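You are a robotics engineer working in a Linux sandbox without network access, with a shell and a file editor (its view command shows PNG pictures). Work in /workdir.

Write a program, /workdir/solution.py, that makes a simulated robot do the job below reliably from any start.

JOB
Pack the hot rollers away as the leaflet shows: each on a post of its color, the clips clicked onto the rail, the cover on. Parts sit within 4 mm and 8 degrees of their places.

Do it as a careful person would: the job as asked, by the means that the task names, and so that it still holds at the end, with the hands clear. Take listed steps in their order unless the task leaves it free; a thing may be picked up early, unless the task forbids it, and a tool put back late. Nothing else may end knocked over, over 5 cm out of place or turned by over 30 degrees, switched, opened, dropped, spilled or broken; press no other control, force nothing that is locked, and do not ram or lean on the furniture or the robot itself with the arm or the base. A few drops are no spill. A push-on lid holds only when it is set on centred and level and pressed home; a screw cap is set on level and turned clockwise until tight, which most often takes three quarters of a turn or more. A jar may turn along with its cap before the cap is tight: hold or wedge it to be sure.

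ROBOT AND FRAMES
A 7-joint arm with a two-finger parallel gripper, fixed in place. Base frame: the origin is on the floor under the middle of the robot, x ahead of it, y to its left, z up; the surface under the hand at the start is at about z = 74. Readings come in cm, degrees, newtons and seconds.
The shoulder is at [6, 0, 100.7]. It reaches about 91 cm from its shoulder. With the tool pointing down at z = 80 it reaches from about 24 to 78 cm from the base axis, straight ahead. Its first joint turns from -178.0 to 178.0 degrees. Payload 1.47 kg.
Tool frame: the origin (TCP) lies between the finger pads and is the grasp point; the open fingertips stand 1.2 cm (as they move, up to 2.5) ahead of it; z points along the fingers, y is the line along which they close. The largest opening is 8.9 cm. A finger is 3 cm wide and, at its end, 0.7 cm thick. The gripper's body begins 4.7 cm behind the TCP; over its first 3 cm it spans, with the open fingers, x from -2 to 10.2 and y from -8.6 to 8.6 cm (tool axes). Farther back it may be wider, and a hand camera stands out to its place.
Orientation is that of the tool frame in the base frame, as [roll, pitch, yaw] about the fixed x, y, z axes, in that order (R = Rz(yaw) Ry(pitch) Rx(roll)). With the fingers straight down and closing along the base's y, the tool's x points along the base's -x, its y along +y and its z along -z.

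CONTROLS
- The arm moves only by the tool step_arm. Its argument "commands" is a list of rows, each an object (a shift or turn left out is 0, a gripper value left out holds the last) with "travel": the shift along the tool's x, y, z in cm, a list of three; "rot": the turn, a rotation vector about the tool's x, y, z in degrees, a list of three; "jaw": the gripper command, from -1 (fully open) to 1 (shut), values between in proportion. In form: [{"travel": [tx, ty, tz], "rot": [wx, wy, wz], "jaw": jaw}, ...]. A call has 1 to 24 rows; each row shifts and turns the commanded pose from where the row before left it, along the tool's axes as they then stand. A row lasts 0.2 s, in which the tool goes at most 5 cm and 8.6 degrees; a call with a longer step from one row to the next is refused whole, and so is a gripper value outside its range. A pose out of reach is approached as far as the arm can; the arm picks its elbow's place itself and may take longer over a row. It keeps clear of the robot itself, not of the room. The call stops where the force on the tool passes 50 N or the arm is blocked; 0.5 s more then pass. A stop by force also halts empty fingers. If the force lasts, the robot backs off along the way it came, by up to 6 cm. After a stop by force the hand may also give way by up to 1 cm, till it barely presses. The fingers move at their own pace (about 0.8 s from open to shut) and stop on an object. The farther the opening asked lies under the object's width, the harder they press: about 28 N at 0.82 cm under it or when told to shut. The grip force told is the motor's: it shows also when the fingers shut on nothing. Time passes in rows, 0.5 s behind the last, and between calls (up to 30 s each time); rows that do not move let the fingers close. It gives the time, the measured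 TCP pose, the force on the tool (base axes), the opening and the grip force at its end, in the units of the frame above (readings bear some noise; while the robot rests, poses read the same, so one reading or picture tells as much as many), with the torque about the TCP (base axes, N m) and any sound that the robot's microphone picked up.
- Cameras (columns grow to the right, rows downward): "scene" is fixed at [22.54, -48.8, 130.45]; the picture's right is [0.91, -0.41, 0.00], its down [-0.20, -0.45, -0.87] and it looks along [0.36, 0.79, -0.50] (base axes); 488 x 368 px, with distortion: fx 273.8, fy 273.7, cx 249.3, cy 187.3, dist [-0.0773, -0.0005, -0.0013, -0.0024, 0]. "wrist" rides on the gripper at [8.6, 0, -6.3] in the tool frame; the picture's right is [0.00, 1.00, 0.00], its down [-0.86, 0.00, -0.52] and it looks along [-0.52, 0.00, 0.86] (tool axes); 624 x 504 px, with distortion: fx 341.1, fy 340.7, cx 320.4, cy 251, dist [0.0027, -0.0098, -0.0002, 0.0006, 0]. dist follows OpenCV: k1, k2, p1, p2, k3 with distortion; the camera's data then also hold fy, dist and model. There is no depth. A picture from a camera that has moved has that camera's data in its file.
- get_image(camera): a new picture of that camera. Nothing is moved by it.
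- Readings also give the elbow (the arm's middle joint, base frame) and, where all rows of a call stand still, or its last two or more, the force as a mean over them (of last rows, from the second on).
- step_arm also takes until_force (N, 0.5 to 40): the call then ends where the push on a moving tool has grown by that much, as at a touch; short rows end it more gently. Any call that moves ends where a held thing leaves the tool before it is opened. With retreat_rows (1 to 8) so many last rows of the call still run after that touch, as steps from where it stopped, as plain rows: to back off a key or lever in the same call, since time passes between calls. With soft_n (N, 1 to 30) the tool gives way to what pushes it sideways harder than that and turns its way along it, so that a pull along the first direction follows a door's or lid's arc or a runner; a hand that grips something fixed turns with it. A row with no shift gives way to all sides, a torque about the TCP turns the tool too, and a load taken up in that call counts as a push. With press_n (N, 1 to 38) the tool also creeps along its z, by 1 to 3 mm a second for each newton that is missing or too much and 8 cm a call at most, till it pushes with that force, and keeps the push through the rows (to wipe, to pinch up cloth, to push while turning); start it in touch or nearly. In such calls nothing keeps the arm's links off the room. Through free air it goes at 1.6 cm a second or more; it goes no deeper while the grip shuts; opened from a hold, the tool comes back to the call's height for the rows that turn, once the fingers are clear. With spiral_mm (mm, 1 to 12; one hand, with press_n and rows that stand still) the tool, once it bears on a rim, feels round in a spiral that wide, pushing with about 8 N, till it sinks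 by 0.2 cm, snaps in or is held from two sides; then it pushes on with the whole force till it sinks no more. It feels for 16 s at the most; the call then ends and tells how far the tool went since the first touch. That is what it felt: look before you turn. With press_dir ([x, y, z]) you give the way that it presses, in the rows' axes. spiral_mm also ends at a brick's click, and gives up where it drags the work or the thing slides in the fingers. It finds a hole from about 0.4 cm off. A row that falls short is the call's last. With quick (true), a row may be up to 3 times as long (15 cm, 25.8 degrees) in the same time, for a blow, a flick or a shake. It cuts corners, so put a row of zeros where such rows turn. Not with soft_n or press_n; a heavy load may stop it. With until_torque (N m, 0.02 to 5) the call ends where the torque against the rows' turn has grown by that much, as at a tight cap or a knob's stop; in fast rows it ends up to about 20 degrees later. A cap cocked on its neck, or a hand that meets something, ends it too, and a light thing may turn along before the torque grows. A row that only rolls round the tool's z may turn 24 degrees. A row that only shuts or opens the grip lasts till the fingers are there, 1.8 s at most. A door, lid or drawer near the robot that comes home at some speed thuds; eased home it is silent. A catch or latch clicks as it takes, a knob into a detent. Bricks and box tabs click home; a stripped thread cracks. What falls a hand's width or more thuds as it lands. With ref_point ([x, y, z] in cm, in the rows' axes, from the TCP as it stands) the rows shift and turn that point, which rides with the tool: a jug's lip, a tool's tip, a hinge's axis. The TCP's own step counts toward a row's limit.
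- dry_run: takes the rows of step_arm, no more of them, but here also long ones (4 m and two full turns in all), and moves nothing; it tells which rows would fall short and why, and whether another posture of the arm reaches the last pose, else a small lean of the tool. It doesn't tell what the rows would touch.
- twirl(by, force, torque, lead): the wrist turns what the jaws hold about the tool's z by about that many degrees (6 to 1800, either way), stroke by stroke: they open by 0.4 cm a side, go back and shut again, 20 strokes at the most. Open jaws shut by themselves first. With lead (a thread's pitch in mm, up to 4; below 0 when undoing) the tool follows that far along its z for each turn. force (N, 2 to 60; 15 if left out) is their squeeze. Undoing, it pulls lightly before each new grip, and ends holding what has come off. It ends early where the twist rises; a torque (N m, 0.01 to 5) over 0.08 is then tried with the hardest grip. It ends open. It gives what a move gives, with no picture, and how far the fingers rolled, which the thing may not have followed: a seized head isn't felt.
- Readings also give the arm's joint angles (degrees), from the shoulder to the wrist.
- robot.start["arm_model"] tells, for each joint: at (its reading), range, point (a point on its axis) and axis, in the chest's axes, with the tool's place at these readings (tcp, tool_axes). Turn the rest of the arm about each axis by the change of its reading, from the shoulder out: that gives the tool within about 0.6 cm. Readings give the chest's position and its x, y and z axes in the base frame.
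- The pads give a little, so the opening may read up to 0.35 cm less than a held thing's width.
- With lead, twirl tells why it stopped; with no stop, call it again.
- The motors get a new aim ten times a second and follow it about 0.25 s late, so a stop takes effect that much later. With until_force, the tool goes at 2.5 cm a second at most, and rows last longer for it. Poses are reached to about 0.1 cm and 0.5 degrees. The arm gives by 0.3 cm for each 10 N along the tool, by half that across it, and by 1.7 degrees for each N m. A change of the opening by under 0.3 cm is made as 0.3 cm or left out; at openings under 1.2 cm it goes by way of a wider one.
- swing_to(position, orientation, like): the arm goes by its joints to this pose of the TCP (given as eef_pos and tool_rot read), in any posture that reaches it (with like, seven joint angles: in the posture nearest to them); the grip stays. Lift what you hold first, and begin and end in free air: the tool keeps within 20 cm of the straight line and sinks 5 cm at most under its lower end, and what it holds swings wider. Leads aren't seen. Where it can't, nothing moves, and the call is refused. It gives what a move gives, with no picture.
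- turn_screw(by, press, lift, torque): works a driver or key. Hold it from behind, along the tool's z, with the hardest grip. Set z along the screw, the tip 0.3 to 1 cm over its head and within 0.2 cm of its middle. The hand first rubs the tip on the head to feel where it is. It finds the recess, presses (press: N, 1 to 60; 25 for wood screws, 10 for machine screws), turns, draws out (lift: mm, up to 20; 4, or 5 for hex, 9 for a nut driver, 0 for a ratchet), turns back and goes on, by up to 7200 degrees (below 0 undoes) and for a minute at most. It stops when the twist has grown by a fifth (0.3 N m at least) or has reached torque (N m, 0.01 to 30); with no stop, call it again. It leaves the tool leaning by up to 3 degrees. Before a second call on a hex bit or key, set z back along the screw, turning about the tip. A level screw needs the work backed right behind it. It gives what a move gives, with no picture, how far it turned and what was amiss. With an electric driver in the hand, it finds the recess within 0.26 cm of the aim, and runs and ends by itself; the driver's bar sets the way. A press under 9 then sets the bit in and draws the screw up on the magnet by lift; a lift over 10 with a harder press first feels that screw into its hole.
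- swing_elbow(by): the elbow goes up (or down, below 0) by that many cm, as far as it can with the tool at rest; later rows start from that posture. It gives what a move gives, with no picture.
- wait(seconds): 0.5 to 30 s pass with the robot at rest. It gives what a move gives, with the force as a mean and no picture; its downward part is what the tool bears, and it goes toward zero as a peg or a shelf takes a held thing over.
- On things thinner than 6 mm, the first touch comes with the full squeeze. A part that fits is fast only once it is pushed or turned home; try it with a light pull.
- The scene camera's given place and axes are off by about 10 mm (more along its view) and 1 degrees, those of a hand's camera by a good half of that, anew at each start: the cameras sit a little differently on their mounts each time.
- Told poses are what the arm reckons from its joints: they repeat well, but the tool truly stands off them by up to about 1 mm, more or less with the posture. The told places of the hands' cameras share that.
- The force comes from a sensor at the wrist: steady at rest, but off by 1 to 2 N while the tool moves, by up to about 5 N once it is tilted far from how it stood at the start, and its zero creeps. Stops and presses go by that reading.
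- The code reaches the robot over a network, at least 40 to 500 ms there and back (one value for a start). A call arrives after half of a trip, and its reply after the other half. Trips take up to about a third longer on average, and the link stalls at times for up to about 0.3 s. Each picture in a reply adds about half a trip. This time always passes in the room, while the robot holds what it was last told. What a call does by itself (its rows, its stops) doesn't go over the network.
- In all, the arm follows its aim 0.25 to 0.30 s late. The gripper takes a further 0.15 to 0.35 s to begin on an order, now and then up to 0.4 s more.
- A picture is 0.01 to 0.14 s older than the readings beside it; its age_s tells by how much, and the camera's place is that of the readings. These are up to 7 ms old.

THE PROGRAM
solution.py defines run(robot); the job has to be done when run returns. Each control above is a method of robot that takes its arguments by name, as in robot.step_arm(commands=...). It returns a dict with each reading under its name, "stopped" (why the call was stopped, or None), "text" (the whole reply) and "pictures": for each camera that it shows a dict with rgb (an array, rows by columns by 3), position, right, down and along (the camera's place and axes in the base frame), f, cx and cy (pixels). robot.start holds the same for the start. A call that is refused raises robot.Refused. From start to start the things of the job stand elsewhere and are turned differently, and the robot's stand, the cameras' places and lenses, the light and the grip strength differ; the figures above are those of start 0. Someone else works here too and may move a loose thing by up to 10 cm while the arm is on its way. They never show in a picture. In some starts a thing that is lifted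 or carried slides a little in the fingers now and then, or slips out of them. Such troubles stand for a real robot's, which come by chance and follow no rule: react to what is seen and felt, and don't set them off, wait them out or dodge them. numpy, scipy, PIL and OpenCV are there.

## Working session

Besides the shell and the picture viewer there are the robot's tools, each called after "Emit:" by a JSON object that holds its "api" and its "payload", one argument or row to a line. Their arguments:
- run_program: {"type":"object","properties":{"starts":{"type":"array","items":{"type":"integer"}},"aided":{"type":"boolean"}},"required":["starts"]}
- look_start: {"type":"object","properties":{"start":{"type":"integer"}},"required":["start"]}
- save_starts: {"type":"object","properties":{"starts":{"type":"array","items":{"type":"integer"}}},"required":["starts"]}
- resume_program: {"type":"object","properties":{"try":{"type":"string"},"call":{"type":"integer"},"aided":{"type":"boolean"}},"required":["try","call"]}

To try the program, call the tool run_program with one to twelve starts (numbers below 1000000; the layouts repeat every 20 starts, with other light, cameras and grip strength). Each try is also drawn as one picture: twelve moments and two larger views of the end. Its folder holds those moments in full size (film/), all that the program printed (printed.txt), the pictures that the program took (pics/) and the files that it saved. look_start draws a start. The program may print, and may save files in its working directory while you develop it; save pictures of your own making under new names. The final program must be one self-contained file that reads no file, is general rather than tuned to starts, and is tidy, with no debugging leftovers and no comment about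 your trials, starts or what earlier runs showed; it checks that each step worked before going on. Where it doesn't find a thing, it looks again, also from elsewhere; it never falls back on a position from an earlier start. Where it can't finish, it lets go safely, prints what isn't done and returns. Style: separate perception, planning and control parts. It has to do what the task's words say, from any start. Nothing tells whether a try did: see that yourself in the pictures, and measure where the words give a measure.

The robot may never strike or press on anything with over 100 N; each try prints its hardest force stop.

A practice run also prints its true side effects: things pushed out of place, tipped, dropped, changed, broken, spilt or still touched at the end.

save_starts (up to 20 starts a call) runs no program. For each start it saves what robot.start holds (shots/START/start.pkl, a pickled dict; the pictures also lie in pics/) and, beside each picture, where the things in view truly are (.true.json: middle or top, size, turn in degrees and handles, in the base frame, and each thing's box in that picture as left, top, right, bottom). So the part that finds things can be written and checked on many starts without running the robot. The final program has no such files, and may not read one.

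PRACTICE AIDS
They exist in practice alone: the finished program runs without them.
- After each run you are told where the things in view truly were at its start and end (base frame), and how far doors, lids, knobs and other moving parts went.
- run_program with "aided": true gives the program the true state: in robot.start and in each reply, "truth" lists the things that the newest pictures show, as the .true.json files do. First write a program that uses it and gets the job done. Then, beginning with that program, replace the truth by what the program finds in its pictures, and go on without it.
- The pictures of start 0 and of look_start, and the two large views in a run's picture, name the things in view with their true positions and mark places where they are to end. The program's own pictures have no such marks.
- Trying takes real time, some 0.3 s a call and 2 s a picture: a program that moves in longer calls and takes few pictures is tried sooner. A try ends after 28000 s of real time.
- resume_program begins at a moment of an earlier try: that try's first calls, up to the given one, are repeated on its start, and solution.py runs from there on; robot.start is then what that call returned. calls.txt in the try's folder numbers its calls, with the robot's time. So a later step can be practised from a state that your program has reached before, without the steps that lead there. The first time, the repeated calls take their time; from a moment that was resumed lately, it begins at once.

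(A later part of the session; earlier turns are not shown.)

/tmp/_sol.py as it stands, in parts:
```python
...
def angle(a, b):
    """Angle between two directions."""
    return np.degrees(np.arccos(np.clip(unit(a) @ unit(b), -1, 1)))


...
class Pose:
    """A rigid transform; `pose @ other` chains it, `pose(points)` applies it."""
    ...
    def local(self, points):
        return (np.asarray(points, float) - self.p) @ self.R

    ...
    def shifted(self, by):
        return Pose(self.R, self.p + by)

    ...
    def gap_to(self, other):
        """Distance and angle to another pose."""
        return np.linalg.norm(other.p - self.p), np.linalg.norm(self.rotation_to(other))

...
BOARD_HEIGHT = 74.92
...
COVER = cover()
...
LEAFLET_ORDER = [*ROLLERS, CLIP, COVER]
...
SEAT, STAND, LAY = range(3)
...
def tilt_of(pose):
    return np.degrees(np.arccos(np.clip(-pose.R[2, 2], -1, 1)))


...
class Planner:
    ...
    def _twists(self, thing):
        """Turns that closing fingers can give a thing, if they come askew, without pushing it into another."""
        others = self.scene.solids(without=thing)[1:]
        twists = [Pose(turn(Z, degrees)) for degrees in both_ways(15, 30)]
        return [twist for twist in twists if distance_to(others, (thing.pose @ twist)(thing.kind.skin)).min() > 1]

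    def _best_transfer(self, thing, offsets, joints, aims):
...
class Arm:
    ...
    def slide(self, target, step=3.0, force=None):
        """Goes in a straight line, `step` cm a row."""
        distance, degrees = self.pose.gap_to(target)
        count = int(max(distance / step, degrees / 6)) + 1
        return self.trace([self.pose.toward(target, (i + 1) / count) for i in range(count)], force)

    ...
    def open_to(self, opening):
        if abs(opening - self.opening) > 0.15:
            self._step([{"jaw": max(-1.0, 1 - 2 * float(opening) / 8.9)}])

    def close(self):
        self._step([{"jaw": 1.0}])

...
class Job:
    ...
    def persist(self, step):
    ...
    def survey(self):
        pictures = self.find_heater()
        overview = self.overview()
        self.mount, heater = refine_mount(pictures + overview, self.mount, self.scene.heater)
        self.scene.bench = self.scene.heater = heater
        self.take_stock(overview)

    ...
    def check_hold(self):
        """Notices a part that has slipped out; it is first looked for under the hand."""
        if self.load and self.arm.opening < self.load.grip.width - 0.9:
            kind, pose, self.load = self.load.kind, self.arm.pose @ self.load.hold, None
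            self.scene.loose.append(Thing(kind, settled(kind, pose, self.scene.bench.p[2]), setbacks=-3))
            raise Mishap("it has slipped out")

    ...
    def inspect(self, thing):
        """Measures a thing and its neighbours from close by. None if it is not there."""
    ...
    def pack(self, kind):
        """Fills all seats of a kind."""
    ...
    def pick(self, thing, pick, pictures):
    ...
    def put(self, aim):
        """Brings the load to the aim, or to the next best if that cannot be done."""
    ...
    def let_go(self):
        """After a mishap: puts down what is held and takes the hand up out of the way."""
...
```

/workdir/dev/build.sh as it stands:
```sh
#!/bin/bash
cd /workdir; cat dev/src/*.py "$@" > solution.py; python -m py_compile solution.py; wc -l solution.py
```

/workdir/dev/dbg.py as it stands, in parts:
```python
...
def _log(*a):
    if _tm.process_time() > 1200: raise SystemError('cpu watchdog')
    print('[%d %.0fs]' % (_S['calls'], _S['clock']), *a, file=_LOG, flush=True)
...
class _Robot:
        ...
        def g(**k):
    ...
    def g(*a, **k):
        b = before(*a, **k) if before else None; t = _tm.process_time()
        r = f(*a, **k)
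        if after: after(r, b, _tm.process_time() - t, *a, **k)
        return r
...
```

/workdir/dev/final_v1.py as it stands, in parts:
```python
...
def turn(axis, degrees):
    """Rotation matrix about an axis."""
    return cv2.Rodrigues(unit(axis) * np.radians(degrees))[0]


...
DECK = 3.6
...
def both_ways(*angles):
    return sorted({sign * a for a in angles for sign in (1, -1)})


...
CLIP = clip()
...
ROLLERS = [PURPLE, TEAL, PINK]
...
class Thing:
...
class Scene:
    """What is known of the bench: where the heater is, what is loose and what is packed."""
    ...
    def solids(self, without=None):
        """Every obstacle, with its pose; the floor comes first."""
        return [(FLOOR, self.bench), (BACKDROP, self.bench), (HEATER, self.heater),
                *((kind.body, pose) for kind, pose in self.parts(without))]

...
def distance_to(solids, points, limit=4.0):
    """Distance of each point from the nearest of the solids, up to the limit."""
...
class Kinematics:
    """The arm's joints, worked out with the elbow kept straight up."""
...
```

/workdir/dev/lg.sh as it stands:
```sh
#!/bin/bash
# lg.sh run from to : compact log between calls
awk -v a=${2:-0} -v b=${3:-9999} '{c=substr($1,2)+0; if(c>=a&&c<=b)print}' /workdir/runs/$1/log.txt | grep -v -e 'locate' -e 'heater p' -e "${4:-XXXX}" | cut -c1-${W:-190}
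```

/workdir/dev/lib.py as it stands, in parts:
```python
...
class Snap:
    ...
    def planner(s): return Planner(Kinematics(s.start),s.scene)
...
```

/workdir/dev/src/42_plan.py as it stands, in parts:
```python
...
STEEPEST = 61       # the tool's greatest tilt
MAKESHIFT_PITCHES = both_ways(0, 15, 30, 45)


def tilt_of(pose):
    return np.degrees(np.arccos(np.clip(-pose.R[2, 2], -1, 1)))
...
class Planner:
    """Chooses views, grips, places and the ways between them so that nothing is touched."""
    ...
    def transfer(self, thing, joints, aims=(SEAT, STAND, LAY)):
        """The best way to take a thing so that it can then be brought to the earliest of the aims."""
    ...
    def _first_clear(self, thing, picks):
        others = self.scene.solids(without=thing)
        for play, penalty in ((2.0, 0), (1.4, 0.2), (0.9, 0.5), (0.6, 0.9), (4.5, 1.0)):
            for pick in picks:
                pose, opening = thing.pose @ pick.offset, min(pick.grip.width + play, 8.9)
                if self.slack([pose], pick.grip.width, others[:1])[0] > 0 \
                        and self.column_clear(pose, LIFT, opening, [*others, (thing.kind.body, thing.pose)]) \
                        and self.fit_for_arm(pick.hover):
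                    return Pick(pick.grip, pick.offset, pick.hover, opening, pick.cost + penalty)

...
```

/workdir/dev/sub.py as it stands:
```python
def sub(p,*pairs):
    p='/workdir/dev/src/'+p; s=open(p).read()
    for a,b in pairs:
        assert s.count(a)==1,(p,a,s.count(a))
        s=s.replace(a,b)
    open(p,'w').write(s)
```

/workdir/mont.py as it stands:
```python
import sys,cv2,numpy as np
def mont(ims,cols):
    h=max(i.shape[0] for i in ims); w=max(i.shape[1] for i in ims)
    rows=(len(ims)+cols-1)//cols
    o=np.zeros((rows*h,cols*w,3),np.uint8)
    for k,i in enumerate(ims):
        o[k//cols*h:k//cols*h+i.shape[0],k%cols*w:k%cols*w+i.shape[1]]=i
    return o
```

```bash
cd /workdir; cat > dev/drops.py <<'E'

def _test_run(self):
    self.survey()
    rng = _S['rng'] = np.random.RandomState(int(abs(self.scene.heater.p[0] * 1000)))
    thing = next(t for t in self.scene.loose if t.kind is COVER)
    pictures = ASKEW and self.inspect(thing)
    if pictures:
        usual = [(g, Pose(tw) @ g.pose) for g in COVER.grips for tw in COVER.twins]
        tws = [t for t in self.planner._twists(thing) if Pose().gap_to(t)[1] > 20]
        far = np.linalg.norm(thing.pose.p[:2] - [6, 0]) > 80
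        askew = [(g, tw @ o) for tw in tws for g, o in usual if angle(g.pose.R[:, 2], -Z) > 44 and g.width < 2]
        plan = askew and self.planner._best_transfer(thing, askew, self.arm.joints, (STAND,))
        _log('ASKEW', plan and (plan[0].opening, round(tilt_of(plan[0].hover.pose))))
        if plan:
            try: self.pick(thing, plan[0], pictures); self.put(plan[1])
            except Mishap: self.let_go()
    _S['drops'] = set(rng.choice(7, 1)) | set(8 + rng.choice(9, 3, replace=False))
    _S['inserts'] = 0
    for _ in range(4):
        for kind in LEAFLET_ORDER[:-1]:
            self.pack(kind)
        if self.persist(self.check_packed):
            return self.pack(COVER)
ASKEW = True
Job.run = _test_run
_insert = Job.insert
def _drop_insert(self, place, shift):
    rng = _S['rng']; _S['inserts'] += 1
    if _S['inserts'] - 1 in _S['drops'] and self.load.kind is not COVER:
        at = self.scene.heater((rng.uniform(-9, 10), rng.uniform(-9, 3), 0)) * [1, 1, 0] + (BOARD_HEIGHT + 10.6 + self.load.kind.body.high[2]) * Z
        at[2] = max(at[2], (self.arm.pose @ self.load.hold).p[2])
        off = at - (self.arm.pose @ self.load.hold).p
        _log('DROP', self.load.kind.name, self.scene.heater.local(at))
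        self.arm.slide(self.arm.pose.shifted(off * Z)); self.arm.slide(self.arm.pose.shifted(off * [1, 1, 0]))
        self.arm.open_to(self.arm.opening + 1); self.arm.close(); self.check_hold()
    return _insert(self, place, shift)
Job.insert = _drop_insert
E
dev/build.sh dev/dbg.py dev/drops.py
```

```text
2031 solution.py
```

Emit:
{"api": "run_program", "payload": {
  "starts": [208,212,213,214,218,202],
  "aided": true
}}

```text
start 208: the program ran to its end; ended at 2177 s after 990 calls; force stops 0; side effects: none; picture: runs/017_start208/film.png
truly, at the start (base frame, cm): large purple roller middle [52.6, 9.5, 78.0], turned -153.0 degrees; large purple roller middle [52.8, 22.8, 78.0], turned 90.0 degrees; medium teal roller middle [57.7, 22.6, 78.0], turned -107.0 degrees; medium teal roller middle [40.8, 34.7, 78.0], turned 60.0 degrees; small pink roller middle [50.8, 16.9, 78.0], turned -132.0 degrees; small pink roller middle [46.0, 6.6, 78.0], turned 170.0 degrees; small pink roller middle [68.0, 18.8, 78.0], turned 65.0 degrees; clear cover middle [51.4, 68.1, 79.8], turned -62.0 degrees; claw clip middle [42.3, 6.1, 75.8], turned 176.0 degrees; claw clip middle [57.1, 27.1, 75.8], turned 104.0 degrees; claw clip middle [40.1, 17.6, 75.8], turned -131.0 degrees; claw clip middle [37.5, 12.4, 75.2], turned -176.0 degrees; claw clip middle [64.0, 4.8, 75.8], turned 67.0 degrees; claw clip middle [69.0, 0.9, 75.3], turned -90.0 degrees; claw clip middle [40.7, 40.7, 75.8], turned 97.0 degrees
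truly, at the end (base frame, cm): large purple roller middle [64.4, 42.2, 81.6], turned -46.0 degrees; large purple roller middle [64.1, 48.5, 81.6], turned 121.0 degrees; medium teal roller middle [64.6, 33.8, 81.6], turned -10.0 degrees; medium teal roller middle [59.1, 33.6, 81.6], turned 46.0 degrees; small pink roller middle [58.8, 38.8, 81.6], turned -117.0 degrees; small pink roller middle [58.8, 43.7, 81.6], turned -158.0 degrees; small pink roller middle [58.6, 48.8, 81.6], turned -2.0 degrees; clear cover middle [51.4, 68.5, 79.8], turned -86.0 degrees; claw clip middle [61.5, 45.6, 79.6], turned 125.0 degrees; claw clip middle [53.7, 43.6, 80.7], turned 92.0 degrees; claw clip middle [53.6, 46.4, 80.7], turned -89.0 degrees; claw clip middle [53.8, 40.8, 80.7], turned 91.0 degrees; claw clip middle [53.9, 38.0, 80.7], turned 91.0 degrees; claw clip middle [53.9, 35.2, 80.7], turned -88.0 degrees; claw clip middle [54.0, 32.4, 80.7], turned 92.0 degrees; roller heater middle [59.4, 41.0, 79.1], turned -89.0 degrees
pink roller: it has slipped out; looking again
clip: it has slipped out; looking again
clip: it has slipped out; looking again
clip: it has slipped out; looking again
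clip: it has slipped out; looking again
clip: the hand cannot get at it; looking again
clip: the hand cannot get at it; looking again
clip: the hand cannot get at it; looking again
clip: the hand cannot get at it; looking again
clip: the hand cannot get at it; looking again
clip: the hand cannot get at it; looking again
clip: the hand cannot get at it; looking again
clip: the hand cannot get at it; looking again
clip: the fingers closed to 3.3 cm; looking again
clip: the hand cannot get at it; looking again
clip: the hand cannot get at it; looking again
clip: the fingers closed to 3.4 cm; looking again
clip: the hand cannot get at it; looking again
clip: the hand cannot get at it; looking again
clip: the hand cannot get at it; looking again
clip: the hand cannot get at it; looking again
clip: the hand cannot get at it; looking again
Stopped: too many attempts at a clip. Not packed: 1 x clip, 1 x cover.

start 212: the program ran to its end; ended at 1011 s after 413 calls; force stops 0; side effects: none; picture: runs/017_start212/film.png
truly, at the start (base frame, cm): large purple roller middle [48.8, 26.5, 78.0], turned -171.0 degrees; large purple roller middle [61.7, 8.8, 78.0], turned -110.0 degrees; medium teal roller middle [34.2, 38.8, 78.0], turned 179.0 degrees; medium teal roller middle [68.2, 14.8, 78.0], turned 111.0 degrees; small pink roller middle [54.9, 10.4, 78.0], turned 107.0 degrees; small pink roller middle [45.9, 12.3, 78.0], turned 155.0 degrees; small pink roller middle [47.3, 5.6, 77.1], turned -2.0 degrees; clear cover middle [50.0, 74.0, 79.8], turned -33.0 degrees; claw clip middle [35.3, 26.8, 75.8], turned 174.0 degrees; claw clip middle [39.2, 11.1, 75.8], turned -10.0 degrees; claw clip middle [48.9, 20.5, 75.8], turned 166.0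 degrees; claw clip middle [31.8, 21.5, 74.9], turned 164.0 degrees; claw clip middle [35.3, 33.1, 75.8], turned 1.0 degrees; claw clip middle [32.9, 11.8, 75.3], turned 176.0 degrees; claw clip middle [52.7, 16.3, 75.8], turned -37.0 degrees
truly, at the end (base frame, cm): large purple roller middle [54.6, 52.5, 81.6], turned -51.0 degrees; large purple roller middle [54.0, 46.3, 81.6], turned 173.0 degrees; medium teal roller middle [47.9, 38.2, 81.6], turned 164.0 degrees; medium teal roller middle [53.3, 37.8, 81.6], turned 151.0 degrees; small pink roller middle [46.1, 44.3, 79.7], turned 11.0 degrees; small pink roller middle [41.0, 44.6, 79.6], turned -4.0 degrees; small pink roller middle [46.1, 40.2, 81.2], turned -49.0 degrees; clear cover middle [50.0, 74.0, 79.8], turned -33.0 degrees; claw clip middle [35.3, 26.8, 75.8], turned 174.0 degrees; claw clip middle [39.2, 11.1, 75.8], turned -10.0 degrees; claw clip middle [48.9, 20.5, 75.8], turned 166.0 degrees; claw clip middle [31.8, 21.5, 74.9], turned 164.0 degrees; claw clip middle [35.3, 33.1, 75.8], turned 2.0 degrees; claw clip middle [32.8, 11.8, 75.3], turned 175.0 degrees; claw clip middle [52.7, 16.3, 75.8], turned -38.0 degrees; roller heater middle [48.9, 45.6, 79.1], turned -95.0 degrees
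truly, parts that move: red mailer left inner wall turns from 90 (shut) to 0 (open) degrees: 0 at the start, 0 to 0 on the way, 0 at the end
pink roller: it has slipped out; looking again
pink roller: it has slipped out; looking again
pink roller: it has slipped out; looking again
pink roller: it has slipped out; looking again
pink roller: the fingers met something on the way down; looking again
pink roller: the fingers met something on the way down; looking again
Stopped: too many attempts at a pink roller. Not packed: 2 x pink roller, 7 x clip, 1 x cover.

start 213: the program ran to its end; ended at 485 s after 226 calls; force stops 0; side effects: roller on the floor; picture: runs/017_start213/film.png
truly, at the start (base frame, cm): large purple roller middle [71.2, 10.6, 78.0], turned 171.0 degrees; large purple roller middle [50.5, 23.8, 78.0], turned 68.0 degrees; medium teal roller middle [48.3, 7.0, 78.0], turned -104.0 degrees; medium teal roller middle [54.0, 2.4, 78.0], turned -56.0 degrees; small pink roller middle [70.1, 4.2, 78.0], turned -43.0 degrees; small pink roller middle [43.8, 41.1, 78.0], turned 50.0 degrees; small pink roller middle [59.9, 8.6, 78.0], turned -123.0 degrees; clear cover middle [55.1, 71.2, 79.8], turned -93.0 degrees; claw clip middle [41.5, 45.5, 75.8], turned 153.0 degrees; claw clip middle [40.1, 35.0, 75.8], turned -137.0 degrees; claw clip middle [37.3, 21.4, 75.2], turned 180.0 degrees; claw clip middle [71.8, 15.8, 75.8], turned 109.0 degrees; claw clip middle [41.5, 13.5, 75.8], turned 116.0 degrees; claw clip middle [43.2, 2.4, 75.8], turned -83.0 degrees; claw clip middle [68.0, 26.6, 75.8], turned -109.0 degrees
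truly, at the end (base frame, cm): large purple roller middle [64.0, 42.2, 81.6], turned -157.0 degrees; medium teal roller middle [48.3, 7.0, 78.0], turned -104.0 degrees; medium teal roller middle [54.0, 2.4, 78.0], turned -56.0 degrees; small pink roller middle [70.1, 4.2, 78.0], turned -43.0 degrees; small pink roller middle [43.8, 41.1, 78.0], turned 50.0 degrees; small pink roller middle [59.9, 8.6, 78.0], turned -123.0 degrees; clear cover middle [55.2, 71.5, 79.8], turned -122.0 degrees; claw clip middle [40.1, 35.0, 75.8], turned -137.0 degrees; claw clip middle [37.3, 21.4, 75.1], turned 180.0 degrees; claw clip middle [71.8, 15.8, 75.8], turned 109.0 degrees; claw clip middle [41.5, 13.5, 75.8], turned 115.0 degrees; claw clip middle [43.2, 2.4, 75.8], turned -83.0 degrees; claw clip middle [68.0, 26.6, 75.8], turned -109.0 degrees; roller heater middle [59.0, 41.0, 79.1], turned -90.0 degrees; beige work board middle [65.0, 41.0, 74.4], turned -90.0 degrees; leaflet middle [80.4, 41.0, 88.2], turned -90.0 degrees
truly, parts that move: red mailer left inner wall turns from 90 (shut) to 0 (open) degrees: 0 at the start, 0 to 0 on the way, 0 at the end
purple roller: it has slipped out; looking again
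Stopped: no further purple roller was found. Not packed: 1 x purple roller, 2 x teal roller, 3 x pink roller, 7 x clip, 1 x cover.

start 214: the program ran to its end; ended at 2136 s after 909 calls; force stops 0; side effects: none; picture: runs/017_start214/film.png
truly, at the start (base frame, cm): large purple roller middle [65.3, 9.9, 78.0], turned -179.0 degrees; large purple roller middle [59.3, 11.4, 78.0], turned 46.0 degrees; medium teal roller middle [42.5, 29.3, 78.0], turned -41.0 degrees; medium teal roller middle [38.7, 43.4, 78.0], turned -179.0 degrees; small pink roller middle [54.4, 20.9, 78.0], turned 12.0 degrees; small pink roller middle [45.9, 9.2, 78.0], turned -147.0 degrees; small pink roller middle [35.6, 20.3, 78.0], turned 34.0 degrees; clear cover middle [45.4, 77.3, 79.8], turned -49.0 degrees; claw clip middle [41.4, 48.2, 75.8], turned 17.0 degrees; claw clip middle [36.7, 9.8, 75.8], turned -20.0 degrees; claw clip middle [41.4, 54.5, 75.8], turned -162.0 degrees; claw clip middle [52.2, 31.7, 75.8], turned 120.0 degrees; claw clip middle [70.6, 14.0, 75.8], turned -78.0 degrees; claw clip middle [66.0, 17.9, 75.8], turned -63.0 degrees; claw clip middle [39.3, 14.5, 75.8], turned -24.0 degrees; red mailer left inner wall middle [58.3, -32.3, 74.1], turned to 0.0 degrees (shut 90.0, open 0.0)
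truly, at the end (base frame, cm): large purple roller middle [59.0, 53.5, 81.6], turned 123.0 degrees; large purple roller middle [59.0, 47.3, 81.6], turned 152.0 degrees; medium teal roller middle [53.6, 38.7, 81.6], turned -41.0 degrees; medium teal roller middle [58.9, 38.6, 81.6], turned 169.0 degrees; small pink roller middle [53.5, 43.8, 81.6], turned 24.0 degrees; small pink roller middle [53.4, 48.8, 81.6], turned -120.0 degrees; small pink roller middle [53.4, 53.8, 81.6], turned -37.0 degrees; clear cover middle [42.3, 77.1, 79.8], turned -80.0 degrees; claw clip middle [48.4, 43.2, 80.7], turned 90.0 degrees; claw clip middle [52.3, 46.7, 79.4], turned 155.0 degrees; claw clip middle [48.4, 37.6, 80.7], turned 90.0 degrees; claw clip middle [48.4, 51.6, 80.7], turned 90.0 degrees; claw clip middle [48.4, 54.4, 80.7], turned -90.0 degrees; claw clip middle [48.4, 48.8, 80.7], turned -90.0 degrees; claw clip middle [48.4, 40.4, 80.7], turned -90.0 degrees; roller heater middle [54.0, 46.0, 79.1], turned -90.0 degrees
truly, parts that move: red mailer left inner wall turns from 90 (shut) to 0 (open) degrees: 0 at the start, 0 to 0 on the way, 0 at the end
purple roller: it has slipped out; looking again
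clip: it has slipped out; looking again
clip: it has slipped out; looking again
clip: it has slipped out; looking again
clip: the hand cannot get at it; looking again
clip: the hand cannot get at it; looking again
clip: the hand cannot get at it; looking again
clip: the hand cannot get at it; looking again
clip: the hand cannot get at it; looking again
clip: the hand cannot get at it; looking again
clip: the hand cannot get at it; looking again
clip: the hand cannot get at it; looking again
clip: the hand cannot get at it; looking again
clip: the hand cannot get at it; looking again
clip: the hand cannot get at it; looking again
clip: the hand cannot get at it; looking again
clip: the hand cannot get at it; looking again
clip: the hand cannot get at it; looking again
clip: the hand cannot get at it; looking again
clip: the hand cannot get at it; looking again
clip: the hand cannot get at it; looking again
clip: the hand cannot get at it; looking again
clip: the hand cannot get at it; looking again
clip: the hand cannot get at it; looking again
Stopped: too many attempts at a clip. Not packed: 1 x clip, 1 x cover.

start 218: the program ran to its end; ended at 2366 s after 1083 calls; force stops 0; side effects: none; picture: runs/017_start218/film.png
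truly, at the start (base frame, cm): large purple roller middle [54.3, 40.4, 78.0], turned 74.0 degrees; large purple roller middle [56.0, 46.7, 78.0], turned -61.0 degrees; medium teal roller middle [43.1, 52.6, 78.0], turned 171.0 degrees; medium teal roller middle [57.0, 33.1, 78.0], turned -50.0 degrees; small pink roller middle [52.4, 53.8, 78.0], turned 137.0 degrees; small pink roller middle [57.6, 52.7, 78.0], turned 165.0 degrees; small pink roller middle [49.9, 64.1, 78.0], turned -77.0 degrees; clear cover middle [-13.1, 40.1, 79.8], turned -5.0 degrees; claw clip middle [34.0, 44.3, 75.8], turned 133.0 degrees; claw clip middle [20.1, 33.1, 75.8], turned -136.0 degrees; claw clip middle [13.7, 34.9, 75.8], turned 16.0 degrees; claw clip middle [57.4, 60.3, 75.8], turned 48.0 degrees; claw clip middle [31.4, 27.3, 75.2], turned -76.0 degrees; claw clip middle [41.3, 29.3, 75.8], turned -105.0 degrees; claw clip middle [38.9, 42.8, 75.8], turned -171.0 degrees
truly, at the end (base frame, cm): large purple roller middle [17.8, 54.0, 81.6], turned 116.0 degrees; large purple roller middle [11.6, 54.0, 81.6], turned -16.0 degrees; medium teal roller middle [26.4, 54.0, 81.6], turned -174.0 degrees; medium teal roller middle [26.5, 48.6, 81.6], turned -15.0 degrees; small pink roller middle [16.3, 48.4, 81.6], turned 166.0 degrees; small pink roller middle [21.3, 48.3, 81.6], turned 158.0 degrees; small pink roller middle [11.3, 48.3, 81.6], turned 80.0 degrees; clear cover middle [-13.3, 40.5, 79.8], turned -33.0 degrees; claw clip middle [24.7, 43.4, 80.7], turned 0.0 degrees; claw clip middle [17.5, 45.4, 79.6], turned 85.0 degrees; claw clip middle [27.5, 43.4, 80.7], turned 0.0 degrees; claw clip middle [13.5, 43.4, 80.7], turned 0.0 degrees; claw clip middle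 [10.7, 43.4, 80.7], turned 0.0 degrees; claw clip middle [21.9, 43.4, 80.7], turned 180.0 degrees; claw clip middle [41.9, 36.7, 76.7], turned -40.0 degrees; roller heater middle [19.1, 49.0, 79.1], turned 0.0 degrees
pink roller: it has slipped out; looking again
clip: it has slipped out; looking again
clip: it has slipped out; looking again
Stopped: too many attempts at a clip. Not packed: 2 x clip, 1 x cover.

start 202: the program ran to its end; ended at 2161 s after 923 calls; force stops 0; side effects: none; picture: runs/017_start202/film.png
truly, at the start (base frame, cm): large purple roller middle [54.0, -56.3, 78.0], turned 165.0 degrees; large purple roller middle [50.6, -48.3, 78.0], turned -96.0 degrees; medium teal roller middle [37.4, -41.9, 78.0], turned -132.0 degrees; medium teal roller middle [45.2, -40.7, 78.0], turned -86.0 degrees; small pink roller middle [25.1, -48.6, 78.0], turned 69.0 degrees; small pink roller middle [30.2, -30.9, 78.0], turned -110.0 degrees; small pink roller middle [57.9, -44.7, 78.0], turned -103.0 degrees; clear cover middle [44.3, 14.9, 79.8], turned 180.0 degrees; claw clip middle [28.7, -15.7, 75.8], turned 32.0 degrees; claw clip middle [26.6, -59.2, 75.3], turned -91.0 degrees; claw clip middle [31.6, -55.4, 75.8], turned -152.0 degrees; claw clip middle [47.1, -56.2, 75.8], turned -45.0 degrees; claw clip middle [32.1, -47.0, 75.8], turned 154.0 degrees; claw clip middle [24.7, -33.9, 75.8], turned 145.0 degrees; claw clip middle [27.3, -22.1, 75.8], turned 94.0 degrees; roller heater middle [44.0, -19.0, 79.1], turned -90.0 degrees
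truly, at the end (base frame, cm): large purple roller middle [49.0, -11.6, 81.6], turned -47.0 degrees; large purple roller middle [49.0, -17.8, 81.6], turned -67.0 degrees; medium teal roller middle [43.6, -26.4, 81.6], turned 162.0 degrees; medium teal roller middle [49.1, -26.5, 81.6], turned -71.0 degrees; small pink roller middle [43.5, -16.2, 81.6], turned 114.0 degrees; small pink roller middle [43.4, -21.2, 81.6], turned -93.0 degrees; small pink roller middle [43.3, -11.2, 81.6], turned -87.0 degrees; clear cover middle [44.2, 15.0, 79.8], turned 151.0 degrees; claw clip middle [38.4, -21.8, 80.7], turned 90.0 degrees; claw clip middle [38.4, -13.4, 80.7], turned -90.0 degrees; claw clip middle [38.4, -10.6, 80.7], turned -90.0 degrees; claw clip middle [45.9, -25.0, 79.6], turned -126.0 degrees; claw clip middle [38.4, -16.2, 80.7], turned -90.0 degrees; claw clip middle [38.4, -24.6, 80.7], turned -90.0 degrees; claw clip middle [38.4, -27.4, 80.7], turned -90.0 degrees; roller heater middle [44.0, -19.0, 79.1], turned -90.0 degrees
pink roller: it has slipped out; looking again
clip: it has slipped out; looking again
clip: it has slipped out; looking again
clip: the hand cannot get at it; looking again
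clip: the hand cannot get at it; looking again
clip: the hand cannot get at it; looking again
clip: the hand cannot get at it; looking again
clip: the hand cannot get at it; looking again
clip: the hand cannot get at it; looking again
clip: the hand cannot get at it; looking again
clip: the hand cannot get at it; looking again
clip: the hand cannot get at it; looking again
clip: the hand cannot get at it; looking again
clip: the hand cannot get at it; looking again
clip: the hand cannot get at it; looking again
clip: the hand cannot get at it; looking again
clip: the hand cannot get at it; looking again
clip: the hand cannot get at it; looking again
clip: the hand cannot get at it; looking again
clip: the hand cannot get at it; looking again
clip: the hand cannot get at it; looking again
clip: the hand cannot get at it; looking again
clip: the hand cannot get at it; looking again
clip: the hand cannot get at it; looking again
clip: the hand cannot get at it; looking again
clip: the hand cannot get at it; looking again
Stopped: too many attempts at a clip. Not packed: 1 x clip, 1 x cover.
```

```bash
cd /workdir; grep -h "ASKEW" runs/017_*/log.txt; for r in 208 214 218 202 213; do echo == $r; grep -h "DROP\| new .* [78][0-9]\.[0-9]*\] \|LET GO" runs/017_start$r/log.txt | grep -v "cannot get\|slipped" | awk '{c=substr($1,2)+0; if(c>75)print}' | cut -c1-105 | head -12; done
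```

```text
[46 82s] ASKEW (6.0, 45)
[45 80s] ASKEW (6.0, 45)
[45 93s] ASKEW None
[45 94s] ASKEW (6.0, 45)
[46 83s] ASKEW (6.0, 55)
[45 81s] ASKEW (6.0, 45)
== 208
[153 274s]       new clip [42.49  6.28 75.89] tilt89 err[0.19 0.18 0.09] T90
[185 331s] DROP pink roller [-4.11 -6.51 14.23]
[197 350s]       new pink r [40.38 46.05 76.06] tilt90 err[0.08 0.05 0.06] T90
[288 517s] DROP clip [ 8.2 -5.8 12.4]
[300 532s]       new clip [56.25 21.67 76.01] tilt93 err[ 0.05 -0.03  0.01] T92
[362 643s] DROP clip [-4.05  0.72 12.4 ]
[373 660s]       new clip [61.24 45.61 79.62] tilt92 err[-0.06  0.01  0.02] T92
[655 1168s] DROP clip [ 9.37  3.   12.4 ]
[666 1183s]       new clip [61.95 31.58 80.28] tilt1 err[ 0.05 -0.02 -0.02] T0
[863 1833s] LET GO <run_path>.Mishap: the fingers closed to 3.3 cm
[902 1964s] LET GO <run_path>.Mishap: the fingers closed to 3.4 cm
[990 2177s] LET GO <run_path>.Unfinished: too many attempts at a clip
== 214
[99 192s] DROP purple roller [ 7.65 -0.96 14.11]
[110 209s]       new purple [53.75 38.63 81.88] tilt0 err[ 0.05 -0.07  0.28] T0
[335 658s] DROP clip [ 0.36 -7.68 12.4 ]
[346 674s]       new clip [46.35 45.3  80.52] tilt17 err[ 0.05 -0.    0.02] T16
[431 840s] DROP clip [ 0.87 -4.65 12.4 ]
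[443 861s]       new clip [52.34 46.64 79.36] tilt90 err[ 0.04 -0.06 -0.04] T90
[499 982s] DROP clip [-6.66 -6.49 12.4 ]
[510 999s]       new clip [38.51 52.19 76.02] tilt93 err[ 0.01 -0.11  0.02] T92
[909 2135s] LET GO <run_path>.Unfinished: too many attempts at a clip
== 218
[164 305s] DROP pink roller [ 0.62  2.62 14.19]
[175 319s]       new pink r [20.72 50.84 81.66] tilt0 err[0.02 0.04 0.06] T0
[286 518s] DROP clip [ 1.59 -2.7  12.4 ]
[478 884s] DROP clip [ 9.66  1.14 12.4 ]
[489 901s]       new clip [38.46 46.37 76.02] tilt93 err[-0.04  0.07  0.02] T92
[527 978s] DROP clip [-4.16 -4.49 12.4 ]
[538 993s]       new clip [17.31 45.43 79.73] tilt101 err[-0.19  0.03  0.13] T92
[1082 2365s] LET GO <run_path>.Unfinished: too many attempts at a clip
== 202
[185 338s] DROP pink roller [ 8.98 -2.89 14.11]
[196 354s]       new pink r [ 48.81 -36.47  76.06] tilt90 err[ 0.01 -0.07  0.06] T90
[418 775s] DROP clip [ 4.07  0.2  12.42]
[429 790s]       new clip [ 45.86 -25.02  79.62] tilt92 err[-0.04 -0.02  0.02] T92
[486 899s] DROP clip [ 8.81  1.47 12.42]
[501 917s] DROP clip [ 6.83 -5.22 12.42]
[513 933s]       new clip [ 36.69 -20.55  80.46] tilt46 err[-0.01 -0.05 -0.04] T45
[923 2160s] LET GO <run_path>.Unfinished: too many attempts at a clip
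== 213
[126 258s]       new cover [55.27 71.6  79.89] tilt0 err[0.07 0.1  0.09] T0
[126 258s]       new teal r [48.41  7.04 78.02] tilt0 err[0.11 0.04 0.02] T0
[126 258s]       new teal r [54.12  2.47 78.05] tilt1 err[0.12 0.07 0.05] T0
[126 258s]       new pink r [70.19  4.27 78.07] tilt0 err[0.09 0.07 0.07] T0
[126 258s]       new pink r [59.99  8.64 78.05] tilt0 err[0.09 0.04 0.05] T0
[126 258s]       new pink r [43.91 41.16 78.02] tilt0 err[0.11 0.06 0.02] T0
[126 258s]       new clip [40.25 35.08 75.86] tilt90 err[0.15 0.08 0.06] T90
[126 258s]       new clip [37.42 21.46 75.43] tilt78 err[0.12 0.06 0.33] T77
[126 258s]       new clip [43.34  2.44 75.83] tilt91 err[0.14 0.04 0.03] T90
[126 258s]       new clip [41.65 13.55 75.84] tilt90 err[0.15 0.05 0.04] T90
[126 258s]       new clip [71.9  15.85 75.88] tilt89 err[0.1  0.05 0.08] T90
[126 258s]       new clip [68.08 26.65 75.84] tilt90 err[0.08 0.05 0.04] T90
```

```bash
cd /workdir; n=$(grep -m1 DROP runs/017_start212/log.txt | sed 's/^\[\([0-9]*\).*/\1/'); W=150 dev/lg.sh 017_start212 $n $((n+95)) "scan 0" | head -70
```

```text
[180 378s] r033 held p56 0.59 n73 moved [0. 0. 0.] [0. 0. 0.] pink r [53.4  48.82 89.09] tilt0 err[-0.   -0.08  0.09] T0 0.0s
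[180 378s] DROP pink roller [ 2.71 -2.45 14.16]
[183 384s]     step_arm  [51.63 43.31 92.2 ] F [ 0.3 -0.4  0.1] w 3.28   
[184 385s]     step_arm  [51.63 43.31 92.2 ] F [ 0.4 -0.4  0.1] w 0.0   
[184 385s] LET GO <run_path>.Mishap: it has slipped out
[185 387s]     step_arm  [51.62 43.31 92.2 ] F [ 0.4 -0.3  0. ] w 8.88   
[191 397s] r034 scan 1.1s loose [0, 0, 2, 7, 1] gone []
[191 397s]       new pink r [46.46 43.33 79.65] tilt90 err[0.06 0.03 0.05] T90
[191 397s] inspect False pink r [51.62 43.3  78.03] tilt0 err[-1.68 -0.5  -3.57] T0
[197 410s] r035 scan 1.9s loose [0, 0, 2, 7, 1] gone []
[197 410s] inspect True pink r [54.91 10.36 78.05] tilt0 err[ 0.01 -0.04  0.05] T0
[197 410s] r036 transfer 0.3s ('aim', 0, 'w', 2.28, 'lean', 0, 'tilt', 0, 'open', 4.279999999999999, array([  12.,   11.,    0.,  117.,   -0.,   52., 
[197 410s] r037 pick [54.91 10.36 81.15]
[199 417s]     step_arm  [54.92 10.34 88.7 ] F [ 0.3 -0.3  0.2] w 4.33   
[201 422s]     step_arm 6 [54.94 10.33 81.12] F [ 0.4 -0.3  0.2] w 4.33   
[202 425s]     step_arm  [54.92 10.37 81.15] F [ 0.3 -0.4  0.2] w 2.21   
[207 434s] r038 held p64 0.57 n67 moved [0. 0. 0.] [0. 0. 0.] pink r [53.43 48.85 89.18] tilt0 err[ 0.03 -0.05 -0.12] T0 0.0s
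[207 434s] insert seat 1 shift [0. 0. 0.] target [53.46 48.86 84.71] tilt 0
[209 439s]     step_arm 6 [53.46 48.85 89.03] F [ 0.1 -0.4  0.3] w 2.21 stopped in row 9:  
[210 441s] insert -> False
[212 442s] r039 held p65 0.57 n67 moved [0. 0. 0.] [0. 0. 0.] pink r [53.47 48.84 89.13] tilt0 err[-0.03 -0.06 -0.07] T0 0.0s
[212 442s] DROP pink roller [-2.6  -3.04 14.21]
[215 446s]     step_arm  [51.09 48.65 92.18] F [ 0.2 -0.4  0. ] w 3.23   
[216 448s]     step_arm  [51.09 48.65 92.18] F [ 0.4 -0.5  0.1] w 0.0   
[216 448s] LET GO <run_path>.Mishap: it has slipped out
[217 450s]     step_arm  [51.09 48.65 92.18] F [ 0.4 -0.6 -0.1] w 8.88   
[224 463s] r040 scan 4.9s loose [0, 0, 2, 7, 1] gone []
[224 463s]       new pink r [51.13 43.99 79.66] tilt90 err[ 0.03 -0.01  0.06] T90
[224 463s] inspect False pink r [51.05 48.63 78.03] tilt0 err[-0.05  4.63 -1.57] T90
[230 478s] r041 scan 5.2s loose [0, 0, 2, 7, 1] gone []
[230 478s] inspect True pink r [51.13 44.   79.65] tilt90 err[0.03 0.   0.05] T90
[230 478s] r042 transfer 6.7s ('aim', 2, 'w', np.float64(2.4408945645583464), 'lean', 90, 'tilt', 12, 'open', np.float64(6.940894564558347), array([ 3
[230 478s] r043 pick [51.64 43.91 82.09]
[232 495s]     step_arm  [53.22 43.62 89.41] F [ 0.1 -0.8  0.1] w 6.89   
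[234 500s]     step_arm 6 [51.69 43.91 81.99] F [ 0.2 -1.   0. ] w 6.89   
[235 502s]     step_arm  [52.71 43.55 82.84] F [ 7.6 -5.8  6.5] w 2.75   
[239 510s] r044 held p73 0.38 n69 moved [-0.78  0.09 -0.42] [ 0.02 -0.34  0.22] pink r [63.39 10.5  83.99] tilt90 err[-0.51 -1.2  -1.01] T1 0.4s
[241 512s] r045 held p74 0.41 n66 moved [ 0.08  0.07 -0.18] [ 0.04 -3.64 -0.3 ] pink r [63.8  11.29 83.8 ] tilt94 err[-0.4  -1.11 -0.8 ] T1 0.3s
[241 512s] set down pink r [63.74 11.22 76.16] tilt90 err[-0.46 -1.18 -8.44] T1 target [63.89 11.81 78.02] tilt 0
[242 519s]     step_arm 4 [64.04 11.72 79.09] F [ 0.3 -1.1  0.5] w 2.21 stopped in row 21  
[243 521s]     step_arm  [63.88 11.78 79.09] F [ 0.1 -1.  -0.1] w 2.83   
[245 525s]     step_arm  [63.93 11.79 85.54] F [ 0.2 -0.9 -0.2] w 8.84   
[252 540s]       new pink r [64.19 12.29 78.05] tilt0 err[-0.01 -0.11  0.05] T0
[252 540s] inspect False pink r [63.74 11.22 76.15] tilt90 err[-0.46 -1.18 -1.85] T0
[258 551s] inspect True pink r [64.18 12.3  78.04] tilt0 err[-0.02 -0.1   0.04] T0
[258 551s] r048 transfer 0.3s ('aim', 0, 'w', 2.28, 'lean', 0, 'tilt', 0, 'open', 4.279999999999999, array([12., 28.,  0., 93., -0., 59., 87.]))
[258 551s] r049 pick [64.18 12.3  81.13]
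[260 556s]     step_arm  [64.19 12.32 88.64] F [ 0.3 -0.9  0. ] w 4.24   
[262 560s]     step_arm 6 [64.13 12.25 81.04] F [ 0.2 -0.7 -0.1] w 4.24   
[263 563s]     step_arm  [64.16 12.27 81.12] F [ 0.2 -0.8  0. ] w 2.29   
[267 568s] r050 held p82 0.69 n73 moved [0. 0. 0.] [0. 0. 0.] pink r [53.41 48.82 89.08] tilt0 err[ 0.01 -0.08  0.08] T0 0.0s
[267 568s] r051 REFIND 0.97 n152 [51.75 46.87 74.92]
[269 571s] r052 held p83 0.74 n70 moved [0. 0. 0.] [0. 0. 0.] pink r [51.31 49.7  89.1 ] tilt0 err[0.11 0.   0.1 ] T1 0.0s
[269 571s] DROP pink roller [ 0.44 -3.53 14.18]
[272 577s]     step_arm  [48.32 46.8  92.12] F [ 0.3 -0.8 -0.1] w 3.28   
[273 578s]     step_arm  [48.32 46.8  92.12] F [ 0.2 -0.8 -0.1] w 0.0   
[273 578s] LET GO <run_path>.Mishap: it has slipped out
[274 581s]     step_arm  [48.32 46.8  92.12] F [ 0.3 -0.9 -0.1] w 8.88   
```

```bash
cd /workdir
python - <<'E'
exec(open('/workdir/dev/sub.py').read())
sub('42_plan.py',("""        for play, penalty in ((2.0, 0), (1.4, 0.2), (0.9, 0.5), (0.6, 0.9), (4.5, 1.0)):
""","""        for play, penalty in HANDLE_PLAYS if thing.kind is COVER else PLAYS:
"""),("""MAKESHIFT_PITCHES = both_ways(0, 15, 30, 45)
""","""MAKESHIFT_PITCHES = both_ways(0, 15, 30, 45)
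PLAYS = [(2.0, 0), (1.4, 0.2), (0.9, 0.5), (0.6, 0.9)]  # opening beyond a part's width, with a cost for each
HANDLE_PLAYS = [(2.0, 0), (4.5, 1.0)]
"""))
E
cat > dev/t_mc3.py <<'E'
exec(open('/workdir/dev/lib.py').read())
rng=np.random.RandomState(int(sys.argv[1])); N=int(sys.argv[2])
start=pickle.load(open('/workdir/shots/0/start.pkl','rb'))
H=[((54,36),-90),((44,-19),-90),((54,46),-90),((19,49),0),((59,41),-90),((26.9,56.6),-45)]
for it in range(N):
    h,hy=H[rng.randint(len(H))]
    sc=Scene(Pose(turn(Z,hy),(*h,BOARD_HEIGHT))); sc.surveyed=True; pl=Planner(Kinematics(start),sc); kind=CLIP
    for k in ROLLERS:
        for n in range(len(k.seats)): sc.packed[k,n]=k.seats[n]
    for n in rng.permutation(7)[:rng.randint(7)]: sc.packed[CLIP,n]=CLIP.seats[n]
    while True:
        xy=(rng.uniform(-10,10),rng.uniform(-8.5,8.5)); R=turn(Z,rng.uniform(0,360))@kind.rests[1][rng.randint(4)]
        pose=sc.heater@Pose(R,(*xy,DECK-.05-(kind.body.corners@R[2]).min()))
        if distance_to(sc.solids(),pose(kind.skin)).min()>0.02: break
    t=Thing(kind,pose); sc.loose=[t]; t0=time.time(); n=0
    while not (r:=pl.transfer(t,np.array([40,10,0,100,0,80,0.]))):
        rollers=[e for e in sc.packed if e[0] in ROLLERS]
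        if not rollers or n==4: break
        del sc.packed[min(rollers,key=lambda e:np.linalg.norm(sc.packed[e].p[:2]-xy))]; n+=1
    print(h,np.round(xy,1),np.round(R[:2,2],1),n,r and (r[1],r[0].grip.square),'%.0fs'%(time.time()-t0),flush=True)
E
(timeout 400 python dev/t_mc3.py 1 30 > /tmp/a.txt 2>&1 &) ; timeout 400 python dev/t_mc3.py 2 30 > /tmp/b.txt 2>&1; sleep 5; cat /tmp/a.txt /tmp/b.txt | grep -v " 0 (" ; cat /tmp/a.txt /tmp/b.txt | wc -l
```

```text
(26.9, 56.6) [ 8.2 -3.5] [1.  0.2] 4 None 66s
(19, 49) [-4.   1.4] [0.9 0.4] 3 (2, False) 42s
(54, 36) [-0.3  1.8] [1.  0.3] 3 (2, False) 46s
(59, 41) [-4.4 -2.5] [-0.8  0.6] 4 None 47s
(54, 36) [-3.9 -3.2] [-1.   0.1] 2 (2, False) 40s
(19, 49) [3.9 3.2] [-0.4 -0.9] 1 (2, False) 26s
(59, 41) [3.8 1.8] [ 0.6 -0.8] 2 (2, False) 32s
(26.9, 56.6) [3.9 0.9] [ 0.6 -0.8] 2 (2, False) 31s
(54, 46) [3. 3.] [-0.9 -0.5] 2 (2, True) 30s
(54, 36) [-4.7  2.1] [1.  0.2] 4 None 45s
(26.9, 56.6) [ 0.1 -3. ] [ 0.1 -1. ] 4 None 62s
(19, 49) [3.6 3. ] [-0.8  0.7] 2 (2, True) 33s
(44, -19) [-4.8  3.3] [0.1 1. ] 1 (2, False) 29s
(59, 41) [ 0.3 -2.9] [-0.7  0.7] 4 None 41s
(54, 46) [-5.7 -2. ] [-0.8 -0.5] 2 (2, False) 26s
(44, -19) [-3.2  2.4] [-0.9  0.5] 3 (2, False) 46s
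(26.9, 56.6) [-2.8 -3.7] [-1.   0.1] 4 None 66s
29
```

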